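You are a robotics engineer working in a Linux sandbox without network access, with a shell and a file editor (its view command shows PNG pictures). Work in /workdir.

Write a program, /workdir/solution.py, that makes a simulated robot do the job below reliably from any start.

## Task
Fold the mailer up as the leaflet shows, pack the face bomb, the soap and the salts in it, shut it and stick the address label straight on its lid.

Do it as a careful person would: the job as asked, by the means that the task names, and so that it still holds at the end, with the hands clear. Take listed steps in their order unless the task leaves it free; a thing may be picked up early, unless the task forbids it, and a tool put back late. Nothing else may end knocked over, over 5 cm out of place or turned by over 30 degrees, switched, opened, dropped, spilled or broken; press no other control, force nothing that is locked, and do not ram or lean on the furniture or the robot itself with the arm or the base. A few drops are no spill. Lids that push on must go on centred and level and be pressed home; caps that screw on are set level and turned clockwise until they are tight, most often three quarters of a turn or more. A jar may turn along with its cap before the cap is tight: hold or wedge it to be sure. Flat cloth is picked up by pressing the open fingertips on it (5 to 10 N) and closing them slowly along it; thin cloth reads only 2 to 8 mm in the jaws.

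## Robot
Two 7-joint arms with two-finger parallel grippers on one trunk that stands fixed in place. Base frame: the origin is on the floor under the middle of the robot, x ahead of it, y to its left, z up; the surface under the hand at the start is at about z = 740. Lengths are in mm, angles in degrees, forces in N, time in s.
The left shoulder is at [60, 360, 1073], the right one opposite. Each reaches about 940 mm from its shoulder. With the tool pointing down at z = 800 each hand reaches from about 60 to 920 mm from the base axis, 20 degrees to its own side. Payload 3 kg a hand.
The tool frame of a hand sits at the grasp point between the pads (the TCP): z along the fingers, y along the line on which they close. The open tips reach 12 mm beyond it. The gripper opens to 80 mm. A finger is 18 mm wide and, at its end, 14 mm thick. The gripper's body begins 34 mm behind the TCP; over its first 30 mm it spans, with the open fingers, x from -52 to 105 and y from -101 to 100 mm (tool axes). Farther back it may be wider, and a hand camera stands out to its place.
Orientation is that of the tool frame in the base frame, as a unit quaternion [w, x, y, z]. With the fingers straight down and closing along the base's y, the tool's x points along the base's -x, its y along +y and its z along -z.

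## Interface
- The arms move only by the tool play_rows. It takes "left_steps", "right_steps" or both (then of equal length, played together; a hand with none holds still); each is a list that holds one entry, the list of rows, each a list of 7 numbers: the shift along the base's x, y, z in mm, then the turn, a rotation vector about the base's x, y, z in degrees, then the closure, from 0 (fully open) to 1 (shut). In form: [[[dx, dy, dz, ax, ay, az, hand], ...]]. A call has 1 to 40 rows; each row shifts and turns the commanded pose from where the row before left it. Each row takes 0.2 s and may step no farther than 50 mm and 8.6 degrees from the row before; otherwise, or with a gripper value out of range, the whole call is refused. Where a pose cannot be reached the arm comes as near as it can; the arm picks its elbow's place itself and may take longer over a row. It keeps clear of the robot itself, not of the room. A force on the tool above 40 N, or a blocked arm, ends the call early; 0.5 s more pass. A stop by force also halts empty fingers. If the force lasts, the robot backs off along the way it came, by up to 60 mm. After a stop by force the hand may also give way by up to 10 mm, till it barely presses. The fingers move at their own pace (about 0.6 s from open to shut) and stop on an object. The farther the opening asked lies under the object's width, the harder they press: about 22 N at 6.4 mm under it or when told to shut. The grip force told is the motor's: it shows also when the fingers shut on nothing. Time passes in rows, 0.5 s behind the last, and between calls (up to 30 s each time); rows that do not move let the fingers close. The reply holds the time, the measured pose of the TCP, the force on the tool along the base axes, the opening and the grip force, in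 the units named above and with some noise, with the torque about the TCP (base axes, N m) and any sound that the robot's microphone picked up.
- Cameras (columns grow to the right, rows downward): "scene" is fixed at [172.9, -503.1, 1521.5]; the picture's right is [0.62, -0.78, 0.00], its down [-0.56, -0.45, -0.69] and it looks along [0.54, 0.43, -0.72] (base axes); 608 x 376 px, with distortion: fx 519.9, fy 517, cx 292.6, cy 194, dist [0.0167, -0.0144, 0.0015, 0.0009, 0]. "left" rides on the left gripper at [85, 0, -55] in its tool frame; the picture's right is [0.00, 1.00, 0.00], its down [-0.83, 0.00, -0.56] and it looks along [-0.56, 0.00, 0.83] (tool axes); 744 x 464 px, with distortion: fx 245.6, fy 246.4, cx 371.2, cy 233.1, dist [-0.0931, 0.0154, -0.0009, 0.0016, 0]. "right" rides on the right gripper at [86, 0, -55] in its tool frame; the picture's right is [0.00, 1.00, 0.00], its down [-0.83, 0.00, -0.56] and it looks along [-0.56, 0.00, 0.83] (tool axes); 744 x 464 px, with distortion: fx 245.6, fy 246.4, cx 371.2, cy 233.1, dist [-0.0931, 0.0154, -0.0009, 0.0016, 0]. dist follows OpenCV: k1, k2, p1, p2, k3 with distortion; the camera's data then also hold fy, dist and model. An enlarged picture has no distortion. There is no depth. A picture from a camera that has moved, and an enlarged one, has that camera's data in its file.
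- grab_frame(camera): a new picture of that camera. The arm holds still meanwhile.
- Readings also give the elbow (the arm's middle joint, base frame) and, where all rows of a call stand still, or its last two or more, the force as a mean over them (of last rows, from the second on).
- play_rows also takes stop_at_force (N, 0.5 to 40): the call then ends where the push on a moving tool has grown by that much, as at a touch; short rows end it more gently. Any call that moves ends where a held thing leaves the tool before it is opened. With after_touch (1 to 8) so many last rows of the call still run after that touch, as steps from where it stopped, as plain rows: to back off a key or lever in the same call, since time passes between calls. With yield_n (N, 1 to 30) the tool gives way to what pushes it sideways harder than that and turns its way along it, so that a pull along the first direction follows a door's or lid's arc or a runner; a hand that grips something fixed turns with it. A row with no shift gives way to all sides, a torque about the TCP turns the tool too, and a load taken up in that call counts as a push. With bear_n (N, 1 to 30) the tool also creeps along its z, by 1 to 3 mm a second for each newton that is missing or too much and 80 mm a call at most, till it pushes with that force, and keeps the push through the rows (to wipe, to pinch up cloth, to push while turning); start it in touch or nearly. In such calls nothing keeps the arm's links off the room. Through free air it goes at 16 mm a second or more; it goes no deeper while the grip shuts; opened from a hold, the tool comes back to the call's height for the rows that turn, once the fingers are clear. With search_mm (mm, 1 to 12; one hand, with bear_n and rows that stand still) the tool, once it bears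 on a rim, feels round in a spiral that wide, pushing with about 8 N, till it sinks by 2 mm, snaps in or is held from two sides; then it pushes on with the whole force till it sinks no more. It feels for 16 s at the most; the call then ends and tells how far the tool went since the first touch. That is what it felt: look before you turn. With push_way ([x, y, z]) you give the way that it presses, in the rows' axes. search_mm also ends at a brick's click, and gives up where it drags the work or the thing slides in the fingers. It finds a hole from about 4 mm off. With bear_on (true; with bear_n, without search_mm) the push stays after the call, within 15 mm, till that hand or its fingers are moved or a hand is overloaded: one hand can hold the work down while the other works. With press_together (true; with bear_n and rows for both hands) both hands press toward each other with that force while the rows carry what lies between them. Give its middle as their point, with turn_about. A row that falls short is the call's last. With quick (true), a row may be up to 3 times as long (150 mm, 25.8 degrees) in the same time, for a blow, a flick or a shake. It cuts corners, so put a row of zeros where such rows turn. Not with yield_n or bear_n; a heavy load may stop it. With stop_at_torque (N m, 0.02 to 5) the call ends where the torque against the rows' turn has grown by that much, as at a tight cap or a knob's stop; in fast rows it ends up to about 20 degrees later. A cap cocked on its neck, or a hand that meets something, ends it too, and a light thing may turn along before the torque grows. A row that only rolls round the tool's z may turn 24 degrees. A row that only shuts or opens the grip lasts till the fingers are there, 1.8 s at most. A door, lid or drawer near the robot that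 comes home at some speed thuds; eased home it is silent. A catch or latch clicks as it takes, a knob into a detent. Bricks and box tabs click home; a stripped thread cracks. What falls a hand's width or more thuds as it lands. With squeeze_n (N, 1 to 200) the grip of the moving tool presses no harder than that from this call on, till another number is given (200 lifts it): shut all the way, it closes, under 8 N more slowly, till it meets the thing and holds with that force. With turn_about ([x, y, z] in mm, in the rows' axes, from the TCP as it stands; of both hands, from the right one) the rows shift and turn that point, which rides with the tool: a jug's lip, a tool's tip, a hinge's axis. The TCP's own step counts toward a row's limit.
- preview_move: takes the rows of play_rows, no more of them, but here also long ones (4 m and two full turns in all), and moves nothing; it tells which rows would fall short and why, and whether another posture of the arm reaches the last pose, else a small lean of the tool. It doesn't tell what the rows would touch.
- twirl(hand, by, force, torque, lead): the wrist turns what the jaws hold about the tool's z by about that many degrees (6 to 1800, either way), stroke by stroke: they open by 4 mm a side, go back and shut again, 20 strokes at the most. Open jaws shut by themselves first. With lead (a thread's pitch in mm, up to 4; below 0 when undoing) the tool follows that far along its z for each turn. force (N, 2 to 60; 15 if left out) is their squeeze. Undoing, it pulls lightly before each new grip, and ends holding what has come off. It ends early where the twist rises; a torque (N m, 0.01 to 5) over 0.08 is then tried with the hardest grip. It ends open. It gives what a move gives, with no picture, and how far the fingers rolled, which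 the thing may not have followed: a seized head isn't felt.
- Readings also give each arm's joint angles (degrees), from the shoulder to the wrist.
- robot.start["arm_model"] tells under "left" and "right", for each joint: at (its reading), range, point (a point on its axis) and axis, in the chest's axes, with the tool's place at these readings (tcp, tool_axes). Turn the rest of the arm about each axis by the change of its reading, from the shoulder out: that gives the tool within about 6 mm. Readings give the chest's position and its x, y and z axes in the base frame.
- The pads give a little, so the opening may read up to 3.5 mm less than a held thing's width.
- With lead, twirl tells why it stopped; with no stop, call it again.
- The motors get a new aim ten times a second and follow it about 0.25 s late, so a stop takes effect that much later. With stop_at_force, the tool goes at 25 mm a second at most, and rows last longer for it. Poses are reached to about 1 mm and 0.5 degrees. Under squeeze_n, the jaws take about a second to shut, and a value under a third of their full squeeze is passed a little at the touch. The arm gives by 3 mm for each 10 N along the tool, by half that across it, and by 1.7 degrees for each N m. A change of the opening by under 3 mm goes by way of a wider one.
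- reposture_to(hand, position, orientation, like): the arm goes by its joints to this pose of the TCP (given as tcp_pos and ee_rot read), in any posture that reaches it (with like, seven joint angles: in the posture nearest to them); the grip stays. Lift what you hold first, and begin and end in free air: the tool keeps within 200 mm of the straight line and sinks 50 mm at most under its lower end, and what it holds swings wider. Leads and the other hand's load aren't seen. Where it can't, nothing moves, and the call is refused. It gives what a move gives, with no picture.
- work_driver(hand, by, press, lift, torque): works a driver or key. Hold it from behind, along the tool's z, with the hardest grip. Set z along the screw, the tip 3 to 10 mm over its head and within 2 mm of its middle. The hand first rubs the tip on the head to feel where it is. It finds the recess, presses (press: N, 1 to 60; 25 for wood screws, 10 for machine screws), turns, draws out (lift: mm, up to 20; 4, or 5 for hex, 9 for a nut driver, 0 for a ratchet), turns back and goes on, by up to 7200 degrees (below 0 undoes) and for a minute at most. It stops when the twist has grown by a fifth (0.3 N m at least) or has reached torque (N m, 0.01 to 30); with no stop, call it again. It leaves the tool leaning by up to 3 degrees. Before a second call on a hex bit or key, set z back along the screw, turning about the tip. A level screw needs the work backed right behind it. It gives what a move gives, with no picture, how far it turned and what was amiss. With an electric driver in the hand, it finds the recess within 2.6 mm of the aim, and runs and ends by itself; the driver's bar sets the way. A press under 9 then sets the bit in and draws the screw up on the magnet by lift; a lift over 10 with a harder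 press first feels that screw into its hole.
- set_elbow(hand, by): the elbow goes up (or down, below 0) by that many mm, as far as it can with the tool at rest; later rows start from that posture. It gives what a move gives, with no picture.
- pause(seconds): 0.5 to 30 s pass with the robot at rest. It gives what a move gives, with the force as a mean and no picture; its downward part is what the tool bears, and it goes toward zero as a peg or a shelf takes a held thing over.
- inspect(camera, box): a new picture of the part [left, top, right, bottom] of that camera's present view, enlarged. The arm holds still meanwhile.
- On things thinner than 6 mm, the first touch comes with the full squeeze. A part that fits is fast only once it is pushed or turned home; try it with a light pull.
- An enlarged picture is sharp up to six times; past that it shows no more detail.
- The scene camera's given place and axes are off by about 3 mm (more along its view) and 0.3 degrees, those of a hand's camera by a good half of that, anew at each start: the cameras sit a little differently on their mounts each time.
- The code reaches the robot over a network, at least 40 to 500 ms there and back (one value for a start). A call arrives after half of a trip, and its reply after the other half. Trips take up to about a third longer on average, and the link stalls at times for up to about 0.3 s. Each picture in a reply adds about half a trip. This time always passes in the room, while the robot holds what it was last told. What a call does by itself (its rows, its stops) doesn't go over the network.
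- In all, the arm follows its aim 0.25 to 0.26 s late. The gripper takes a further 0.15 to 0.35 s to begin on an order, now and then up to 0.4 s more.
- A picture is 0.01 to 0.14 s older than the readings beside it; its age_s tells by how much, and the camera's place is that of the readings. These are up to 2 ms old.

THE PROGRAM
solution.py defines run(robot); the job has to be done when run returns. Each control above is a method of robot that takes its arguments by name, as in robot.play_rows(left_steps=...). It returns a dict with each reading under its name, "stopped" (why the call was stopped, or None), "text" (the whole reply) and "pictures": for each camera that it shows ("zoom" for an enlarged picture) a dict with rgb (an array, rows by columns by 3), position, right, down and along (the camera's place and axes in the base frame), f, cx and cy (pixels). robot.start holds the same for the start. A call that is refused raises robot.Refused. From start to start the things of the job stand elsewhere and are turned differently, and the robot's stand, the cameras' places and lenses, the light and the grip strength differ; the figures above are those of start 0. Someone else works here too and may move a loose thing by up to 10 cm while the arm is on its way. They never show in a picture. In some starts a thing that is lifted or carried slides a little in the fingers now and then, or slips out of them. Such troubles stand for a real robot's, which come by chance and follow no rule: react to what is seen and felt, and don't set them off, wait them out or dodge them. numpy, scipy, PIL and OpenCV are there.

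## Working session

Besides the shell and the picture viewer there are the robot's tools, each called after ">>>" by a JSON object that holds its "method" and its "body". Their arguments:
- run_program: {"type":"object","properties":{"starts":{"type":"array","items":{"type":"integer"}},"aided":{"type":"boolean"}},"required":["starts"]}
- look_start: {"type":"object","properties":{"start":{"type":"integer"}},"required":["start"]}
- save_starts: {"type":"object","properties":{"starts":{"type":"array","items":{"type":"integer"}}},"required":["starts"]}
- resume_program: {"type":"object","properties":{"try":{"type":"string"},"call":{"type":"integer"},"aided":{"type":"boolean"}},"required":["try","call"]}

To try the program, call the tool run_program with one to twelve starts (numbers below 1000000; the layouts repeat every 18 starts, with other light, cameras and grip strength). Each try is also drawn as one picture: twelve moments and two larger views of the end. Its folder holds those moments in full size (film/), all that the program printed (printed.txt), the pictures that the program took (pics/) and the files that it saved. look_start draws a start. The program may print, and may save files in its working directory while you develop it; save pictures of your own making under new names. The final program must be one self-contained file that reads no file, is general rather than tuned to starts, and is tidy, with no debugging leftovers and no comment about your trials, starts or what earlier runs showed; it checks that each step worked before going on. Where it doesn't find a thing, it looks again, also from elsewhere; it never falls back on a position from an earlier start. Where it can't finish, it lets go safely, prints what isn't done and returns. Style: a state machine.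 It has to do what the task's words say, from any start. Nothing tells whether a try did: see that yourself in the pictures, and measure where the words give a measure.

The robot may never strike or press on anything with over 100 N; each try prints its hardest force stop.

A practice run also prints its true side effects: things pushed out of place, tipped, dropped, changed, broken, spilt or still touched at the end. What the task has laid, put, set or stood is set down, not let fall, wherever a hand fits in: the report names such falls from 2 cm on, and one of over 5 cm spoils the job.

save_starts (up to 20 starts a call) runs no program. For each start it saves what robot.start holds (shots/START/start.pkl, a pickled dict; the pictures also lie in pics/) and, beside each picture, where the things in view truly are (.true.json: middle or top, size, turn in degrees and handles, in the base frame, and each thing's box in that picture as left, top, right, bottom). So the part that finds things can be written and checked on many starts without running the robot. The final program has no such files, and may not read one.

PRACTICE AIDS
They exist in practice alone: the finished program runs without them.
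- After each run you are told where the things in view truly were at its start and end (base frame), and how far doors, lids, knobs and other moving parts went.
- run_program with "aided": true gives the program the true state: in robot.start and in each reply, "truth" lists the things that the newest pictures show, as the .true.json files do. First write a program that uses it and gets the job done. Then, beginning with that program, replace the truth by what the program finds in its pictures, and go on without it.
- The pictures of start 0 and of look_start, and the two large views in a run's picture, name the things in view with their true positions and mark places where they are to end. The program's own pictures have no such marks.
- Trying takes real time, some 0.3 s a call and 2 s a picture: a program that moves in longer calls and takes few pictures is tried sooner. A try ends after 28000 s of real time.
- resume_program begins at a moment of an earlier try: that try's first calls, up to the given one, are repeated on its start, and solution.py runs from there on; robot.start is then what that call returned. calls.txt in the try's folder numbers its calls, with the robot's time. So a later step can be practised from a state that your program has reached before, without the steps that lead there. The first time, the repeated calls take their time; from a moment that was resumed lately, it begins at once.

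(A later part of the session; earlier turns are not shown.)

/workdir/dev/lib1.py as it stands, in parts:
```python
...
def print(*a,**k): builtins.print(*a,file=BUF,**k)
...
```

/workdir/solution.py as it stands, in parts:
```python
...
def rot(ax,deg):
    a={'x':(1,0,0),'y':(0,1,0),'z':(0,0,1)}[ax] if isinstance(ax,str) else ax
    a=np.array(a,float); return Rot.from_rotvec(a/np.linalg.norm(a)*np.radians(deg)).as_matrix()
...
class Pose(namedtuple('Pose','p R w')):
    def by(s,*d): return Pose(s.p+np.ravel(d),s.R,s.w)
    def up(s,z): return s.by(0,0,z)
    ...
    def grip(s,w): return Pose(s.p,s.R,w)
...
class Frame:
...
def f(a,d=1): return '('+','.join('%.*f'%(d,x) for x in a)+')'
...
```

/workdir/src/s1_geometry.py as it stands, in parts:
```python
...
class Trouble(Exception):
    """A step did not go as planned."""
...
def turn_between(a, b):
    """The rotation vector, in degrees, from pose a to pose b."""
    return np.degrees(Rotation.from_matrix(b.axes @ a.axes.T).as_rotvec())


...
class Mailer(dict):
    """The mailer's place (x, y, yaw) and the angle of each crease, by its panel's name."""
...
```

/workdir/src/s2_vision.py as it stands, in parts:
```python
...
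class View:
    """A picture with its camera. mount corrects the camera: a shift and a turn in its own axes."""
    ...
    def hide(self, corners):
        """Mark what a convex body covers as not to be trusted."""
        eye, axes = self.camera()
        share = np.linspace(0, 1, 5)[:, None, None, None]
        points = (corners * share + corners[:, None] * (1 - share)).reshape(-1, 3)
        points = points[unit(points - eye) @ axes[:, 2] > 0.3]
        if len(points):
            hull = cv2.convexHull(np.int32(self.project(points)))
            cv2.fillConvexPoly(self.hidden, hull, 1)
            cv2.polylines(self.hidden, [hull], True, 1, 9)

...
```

View /workdir/pics/m.png

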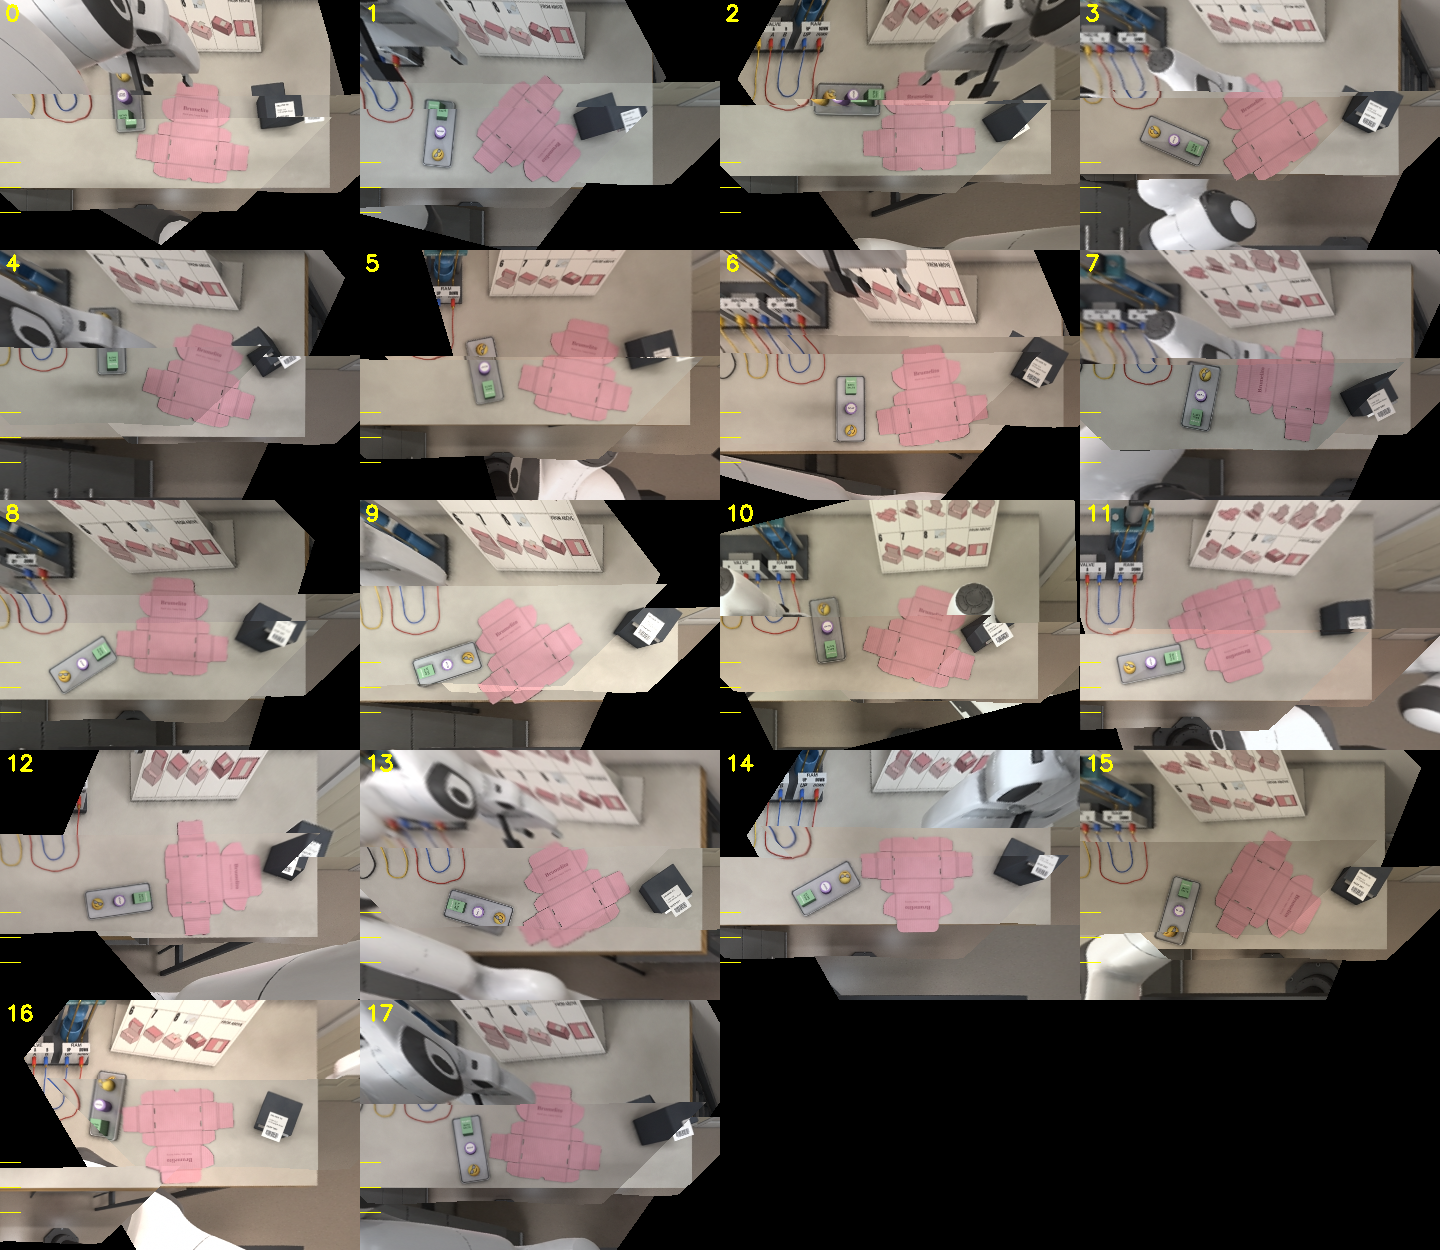

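```bash
cd /workdir; ls runs/062_start17 runs/062_start17/pics | head -50; head -c 900 runs/062_start17/calls.txt; echo; tail -3 runs/062_start17/calls.txt | cut -c1-250; cat $(ls runs/062_start17/pics/*.json | head -1) | head -c 700; df -h . | tail -1; du -sh runs; python3 - <<E
import pickle
S=pickle.load(open('runs/062_start17/S.pkl','rb'))
print(S['log'][0]['text']); print(S['log'][0].keys()); print([k for k in list(S['S'].values())[0]])
import glob,collections
c=collections.Counter()
import re
for d in glob.glob('runs/*/S.pkl'):
    try: l=pickle.load(open(d,'rb'))['log']
    except Exception: continue
    for e in l:
        if isinstance(e,dict) and 'text' in e:
            if e.get('stopped'): c[re.sub(r'[-\d.]+','#',e['stopped'])[:230]]+=1
            for t in e['text'].split('\n'):
                if 'reach' in t or 'heard' in t or 'short' in t: c[re.sub(r'[-\d.]+','#',t)[:230]]+=1
for k,v in c.most_common(22): print(v,k)
E
```

```text
runs/062_start17:
S.pkl
ar.png
br.png
calls.txt
cr.png
dr.png
er.png
film
film.png
out.txt
pics
printed.txt
solution.py

runs/062_start17/pics:
291_zoom.json
291_zoom.png
293_right.json
293_right.png
295_right.json
295_right.png
296_zoom.json
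296_zoom.png
299_right.json
299_right.png
300_zoom.json
300_zoom.png
302_right.json
302_right.png
303_zoom.json
303_zoom.png
307_right.json
307_right.png
308_zoom.json
308_zoom.png
310_right.json
310_right.png
311_zoom.json
311_zoom.png
1 5.8 s play_rows
2 8.0 s play_rows
3 9.8 s play_rows
4 11.3 s play_rows
5 12.7 s play_rows
6 13.9 s play_rows
7 14.0 s grab_frame
8 18.5 s play_rows
9 20.1 s play_rows
10 21.2 s play_rows
11 23.6 s play_rows
12 27.6 s play_rows
13 30.2 s play_rows
14 32.0 s play_rows
15 52.6 s pause
16 55.9 s play_rows
17 58.1 s play_rows
18 63.3 s play_rows
19 64.4 s play_rows
20 66.6 s play_rows
21 68.2 s play_rows
22 69.4 s play_rows
23 70.6 s play_rows
24 71.8 s play_rows
25 71.9 s grab_frame
26 76.0 s play_rows
27 77.1 s play_rows
28 79.5 s play_rows
29 81.3 s play_rows
30 82.9 s play_rows
31 86.5 s play_rows
32 89.7 s play_rows
33 92.0 s play_rows
34 94.2 s play_rows
35 96.4 s play_rows
36 97.8 s play_rows
37 99.0 s play_rows
38 99.1 s grab_frame
39 106.7 s play_rows
40 106.8 s grab_frame
41 108.7 s play_rows
42 110.6 s play_rows
43 113.0 s play_rows
44 113.1 s grab_frame
45 133.8 s pause
46 139.5
254 598.4 s play_rows
255 598.5 s grab_frame
256 598.6 s inspect
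{"position": [584.5, -555.5, 960.7], "right": [-0.6991, -0.2563, -0.6675], "down": [-0.6365, 0.6485, 0.4175], "along": [0.3259, 0.7167, -0.6165], "f": 480.7, "cx": 390.5, "cy": 183.3, "age_s": 0.034}/dev/vda        252G  2.1G   80G   3% /
645M	runs
clock: 581.4
left_tcp_pos: [579.0, 211.7, 931.6]
left_ee_rot: [0.036, 0.586, 0.809, -0.026]
left_force: [0.7, 0.1, 0.3]
left_torque: [-0.01, -0.01, 0.03]
left_width: 76.3
left_finger_force: 0.1
left_joint angles: [-25.3, 11.6, 40.4, 130.6, -5.4, 37.9, -53.3]
left_elbow: [196.0, 364.0, 1374.2]
right_tcp_pos: [520.5, -81.2, 919.6]
right_ee_rot: [0.248, -0.649, 0.671, -0.258]
right_force: [0.1, 0.4, -0.3]
right_torque: [-0.01, 0.02, 0.04]
right_width: 0.2
right_finger_force: 41.5
right_joint angles: [50.5, 22.0, 0.8, 131.1, 87.8, -32.8, -132.7]
right_elbow: [183.5, -209.6, 1337.5]
right joints allow a turn about the tool's z of: [250.0, -70.0]
chest position: [-0.1, -0.0, 1073.1]
chest axes: [[1.0, 0.0001, 0.0], [-0.0001, 1.0, 0.0], [0.0, 0.0, 1.0]]
dict_keys(['stopped', 'text', 'clock', 'left_tcp_pos', 'left_ee_rot', 'left_force', 'left_torque', 'left_width', 'left_finger_force', 'left_joint angles', 'left_elbow', 'right_tcp_pos', 'right_ee_rot', 'right_force', 'right_torque', 'right_width', 'right_finger_force', 'right_joint angles', 'right_elbow', "right joints allow a turn about the tool's z of", 'chest position', 'chest axes', 'truth', 'n', 'cmd', 'state'])
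['position', 'right', 'down', 'along', 'f', 'cx', 'cy', 'age_s', 'rgb', 'read', 'last']
16 stopped in row # (right hand): the force on the tool passed its limit at # N (the readings are from after the stop); the commanded pose is now the measured one
11 stopped in row # (left hand): the force on the tool passed its limit at # N (the readings are from after the stop); the commanded pose is now the measured one
11 stopped in row # (left hand): the force on the tool changed by as much as was asked; the commanded pose now lies on the row's line, as far along as the tool got
8 stopped in row # (right hand): the held thing left the tool; the commanded pose is now the measured one
5 heard: click, click
5 stopped in row # (left hand): the held thing left the tool; the commanded pose is now the measured one
3 right hand out of reach, approached as far as the arm can: row # (row #: the arm would meet the other arm; short by # mm and # degrees)
3 left hand out of reach, approached as far as the arm can: row # (row #: the arm would meet the other arm; short by # mm and # degrees)
3 right hand out of reach, approached as far as the arm can: row # (row #: the arm is stretched; short by # mm and # degrees)
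2 stopped in row # (right hand): the force on the tool changed by as much as was asked; the commanded pose now lies on the row's line, as far along as the tool got
2 right hand out of reach, approached as far as the arm can: row # (row #: joint # at its end (# is at the shoulder); short by # mm and # degrees)
1 stopped in row # (right hand): the force on the tool passed its limit at # N (the readings are from after the stop) (hand on the other arm); the commanded pose is now the measured one
1 stopped in row # (left hand): the force on the tool passed its limit at # N (the readings are from after the stop) (hand on the other arm); the commanded pose is now the measured one
1 right hand out of reach, approached as far as the arm can: row # (row #: joint #, # at its end (# is at the shoulder); short by # mm and # degrees)
```

```bash
cd /workdir/src; cat > s3_arms.py <<'E'
# ------------------------------------------------------------------------------ moving

STIFFNESS = vec(4, 4, 2.6)


class Arms:
    """Moves the hands along ways, and keeps their commanded poses and the latest readings.

    A way is a list of poses. A number in it sets the speed, in mm/s, from there on.
    """

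    def __init__(self, robot):
        self.robot, self.reading, self.clicks = robot, robot.start, 0
        self.aim = {hand: self.pose(hand) for hand in HANDS}
        self.mounts = {camera: np.zeros(6) for camera in (L, R, "scene")}

    def pose(self, hand):
        w, x, y, z = self.reading[f"{hand}_ee_rot"]
        return Pose(vec(*self.reading[f"{hand}_tcp_pos"]), Rotation.from_quat([x, y, z, w]).as_matrix(),
                    self.reading[f"{hand}_width"])

    def force(self, hand):
        return vec(*self.reading.get(f"{hand}_mean force", self.reading[f"{hand}_force"]))

    def view(self, camera):
        picture = self.robot.grab_frame(camera=camera)["pictures"][camera]
        return View(picture, self.mounts[camera], [self.pose(hand) for hand in HANDS])

    def note(self, reply):
        self.reading = reply
        self.clicks += "".join(re.findall("heard:.*", reply["text"])).count("click")
        return reply

    def pause(self, seconds):
        self.note(self.robot.pause(seconds=seconds))

    def adopt(self, hand):
        """The robot has made the measured pose the commanded one."""
        self.aim[hand] = self.pose(hand).grip(self.aim[hand].width)

    def rows(self, hand, way, speed, spin):
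        """The pose at the end of each row of a way."""
        last, poses = self.aim[hand], []
        for goal in way:
            if not isinstance(goal, Pose):
                speed = goal
                continue
            shift, turn = goal.place - last.place, turn_between(last, goal)
            count = max(1, int(np.ceil(max(np.linalg.norm(shift) / speed, np.linalg.norm(turn) / spin) / 0.2)))
            poses += [Pose(last.place + shift * share, rot(turn, share) @ last.axes, goal.width)
                      for share in np.arange(1, count + 1) / count]
            last = goal
        return poses

    def steps(self, poses):
        """The robot's arguments for rows that end at these poses."""
        def step(a, b):
            return vec(*(b.place - a.place), *turn_between(a, b), np.clip(1 - b.width / 80, 0, 1)).tolist()

        return {f"{hand}_steps": [list(map(step, [self.aim[hand], *way], way))] for hand, way in poses.items()}

    def move(self, hand, *way, **options):
        return self.move_both({hand: way}, **options)

    def move_both(self, ways, speed=240, spin=42, rest=0, patience=2.0, **options):
        """Follow the ways together, then stand for `rest` rows. False if a wanted touch ended it.

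        After a jolt both hands take up their poses again and go on, as long as patience lasts.
        """
        rows = {hand: self.rows(hand, way, speed, spin) for hand, way in ways.items()}
        count, done = max(map(len, rows.values())) + rest, 0
        rows = {hand: way + way[-1:] * (count - len(way)) for hand, way in rows.items()}
        while done < count:
            part = {hand: way[done:done + 40] for hand, way in rows.items()}
            reply = self.note(self.robot.play_rows(**self.steps(part), **options))
            self.aim.update({hand: way[-1] for hand, way in part.items()})
            if reply["stopped"]:
                still = {hand: [self.aim[hand]] for hand in HANDS if hand not in ways}
                for hand in HANDS:
                    self.adopt(hand)
                if "as was asked" in reply["stopped"]:
                    return False
                row = re.search(r"row (\d+)", reply["stopped"])
                patience -= 0.25 if "held thing" in reply["stopped"] else 1.5
                if not row or patience < 0:
                    raise Trouble(reply["stopped"])
                done = max(0, done + int(row[1]) - 3)
                if still:
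                    self.move_both(still, speed=12, rest=1, patience=patience)
                self.move_both({hand: [rows[hand][done]] for hand in rows}, speed=30, patience=patience)
                continue
            short = [hand for hand in ways if f"{hand} hand out of reach" in reply["text"]]
            for hand in short:
                self.adopt(hand)
            if short:
                raise Trouble(f"the {short[0]} hand cannot reach")
            done += 40
        return True

    def can_reach(self, ways):
        return "out of reach" not in self.robot.preview_move(**self.steps(ways))["text"]

    def press(self, hand, pose, force, brace=0):
        """Bear down at a pose, and lean sideways with `brace` against what the other hand will do."""
        self.move(hand, pose.up(4), 10, pose.up(-5), rest=2)
        for braced in (0, 1, 1, 1):
            excess = self.force(hand) - force * Z - braced * brace
            if braced and np.abs(excess).max() < 1.5:
                break
            self.move(hand, 8, self.aim[hand].by(excess / STIFFNESS), rest=2)

    def ease(self, hand, *way):
        """Take the load off a hand slowly, then go on."""
        slack = self.aim[hand].by(self.force(hand) / STIFFNESS)
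        self.move(hand, 12, slack, slack.up(4), 240, *way)

    def park(self, hand, pose):
        """Go to a pose in free air, with the wrist unwound if it has flipped."""
        *_, twist, bend, roll = self.reading[f"{hand}_joint angles"]
        if bend > 15 and abs(twist) < 90:
            self.move(hand, pose)
            return
        x, y, z, w = Rotation.from_matrix(pose.axes).as_quat().tolist()
        like = [10, 10, 5, 130, 0, 50, float(np.clip(roll + twist, -200, 110))]
        reply = self.note(self.robot.reposture_to(hand=hand, position=pose.place.tolist(),
                                                  orientation=[w, x, y, z], like=like))
        self.aim[hand] = pose.grip(self.aim[hand].width)
        if reply["stopped"]:
            self.adopt(hand)
            raise Trouble(reply["stopped"])


E
cat > d_spy.py <<'E'


# ---------------------------------------------------------------- development shim
import pickle, sys, time, traceback, builtins
RESUME = None; UNTIL = None; LOG = []; STATES = []; JOB = []; COUNT = [0]
def print(*a): LOG.append({'n': COUNT[0], 'say': ' '.join(map(str, a))})
def plain(o):
    if isinstance(o, Mailer): return 'Mailer(%s)' % plain(dict(o))
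    if isinstance(o, Frame): return 'Frame(%r,%r,%r,%r)' % (*map(float, o.origin[:2]), float(o.yaw), o.side)
    if isinstance(o, np.ndarray): return 'np.array(%r)' % o.tolist()
    if isinstance(o, dict): return '{' + ','.join(plain(k) + ':' + plain(v) for k, v in o.items() if k not in ('robot', 'reading', 'arms', 'views', 'tries')) + '}'
    if hasattr(o, '_fields'): return type(o).__name__ + '(' + ','.join(map(plain, o)) + ')'
    if isinstance(o, (list, tuple, set)): return type(o).__name__ + '([' + ','.join(map(plain, o)) + '])'
    return repr(o.item() if isinstance(o, np.generic) else o)
class Spy:
    def __init__(s, robot):
        s.robot, s.start, s.Refused = robot, robot.start, robot.Refused; s.keep('start', {}, robot.start)
    def keep(s, name, kw, r):
        e = {k: v for k, v in r.items() if k not in ('pictures', 'arm_model')}
        e.update(n=COUNT[0], call=name, cpu=time.process_time(), where=[(f.name, f.lineno) for f in traceback.extract_stack()[:-2] if f.filename == plain.__code__.co_filename])
        e['pictures'] = {c: dict(p, rgb=cv2.imencode('.png', np.uint8(p['rgb']))[1].tobytes()) for c, p in (r.get('pictures') or {}).items()}
        if JOB: e['mailer'] = dict(JOB[0].mailer or {}); e['mounts'] = {c: m.copy() for c, m in JOB[0].arms.mounts.items()}
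        LOG.append(e)
    def __getattr__(s, name):
        def call(**kw):
            COUNT[0] += 1; r = getattr(s.robot, name)(**kw); s.keep(name, kw, r); return r
        return call
class Enough(BaseException): pass
def run(robot):
    if RESUME: COUNT[0] = RESUME['n']
    job = Job(Spy(robot)); JOB.append(job); step = job.step
    def logged():
        STATES.append({'n': COUNT[0], 'state': job.state, 'job': plain(job.__dict__), 'arms': plain(job.arms.__dict__)}); print('==', job.state)
        if job.state == UNTIL: raise Enough()
        return step()
    if RESUME: job.__dict__.update(eval(RESUME['job'])); job.arms.__dict__.update(eval(RESUME['arms']))
    Job.step = lambda s: logged()
    try: trial(job) if 'trial' in globals() else job.work()
    except Enough: pass
    except Exception: print(traceback.format_exc()[-900:])
    finally: pickle.dump({'log': LOG, 'states': STATES}, open('S.pkl', 'wb'))
E
cat > ../mk <<'E'
#!/usr/bin/env python3
"""mk [final] [extra.py] [@run:call] [=until]  -> solution.py"""
import sys,pickle,glob,os
os.chdir('/workdir/src'); out=''.join(open(f).read().rstrip('\n')+'\n\n\n' for f in sorted(glob.glob('s[0-9]*.py'))).rstrip('\n')+'\n'
if 'final' not in sys.argv: out+=open('d_spy.py').read()
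for a in sys.argv[1:]:
    if a[0]=='@':
        run,n=a[1:].split(':'); d=glob.glob(f'/workdir/runs/{int(run):03d}_*')[0]
        e=[e for e in pickle.load(open(d+'/S.pkl','rb'))['states'] if str(e['n'])==n or e['state']==n][0]
        out+='RESUME=%r\n'%e; print(os.path.basename(d),e['n'],e['state'])
    elif a[0]=='=': out+='UNTIL=%r\n'%a[1:]
    elif a.endswith('.py'): out+=open(a).read()
open('../solution.py','w').write(out); compile(out,'solution.py','exec')
E
chmod +x ../mk
cat > s6_job.py <<'E'
class Job:
    def __init__(self, robot):
        self.arms, self.mailer, self.state = Arms(robot), None, "survey"
    def step(self): pass
E
cat > x.py <<'E'
def trial(job):
    A=job.arms
    A.move_both({h:[ROOM(520,-200*SIDE[h],300,180,-20,width=80)] for h in HANDS})
    for c in(L,R,'scene'): A.view(c)
    A.move_both({L:[ROOM(620,300,220,180,-20,width=80)],R:[ROOM(590,-380,260,180,-20,width=80)]})
    for c in(L,R): A.view(c)
    print(A.robot.preview_move(**A.steps({R:[ROOM(590,-300,200,180)]}))['text'])
    print(A.robot.preview_move(**A.steps({R:[ROOM(590,-300,200,180),ROOM(1000,-300,100,180)]}))['text'])
E
python3 - <<'E'
import re
s=open('/workdir/src/s2_vision.py').read()
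s=s.replace("""        if len(points):
            hull""","""        if len(points) and np.linalg.norm(corners.mean(0) - eye) > 40:
            hull""").replace("cv2.polylines(self.hidden, [hull], True, 1, 9)","cv2.polylines(self.hidden, [hull], True, 1, 7)")
open('/workdir/src/s2_vision.py','w').write(s)
E
../mk x.py
```

```text
(no output)
```

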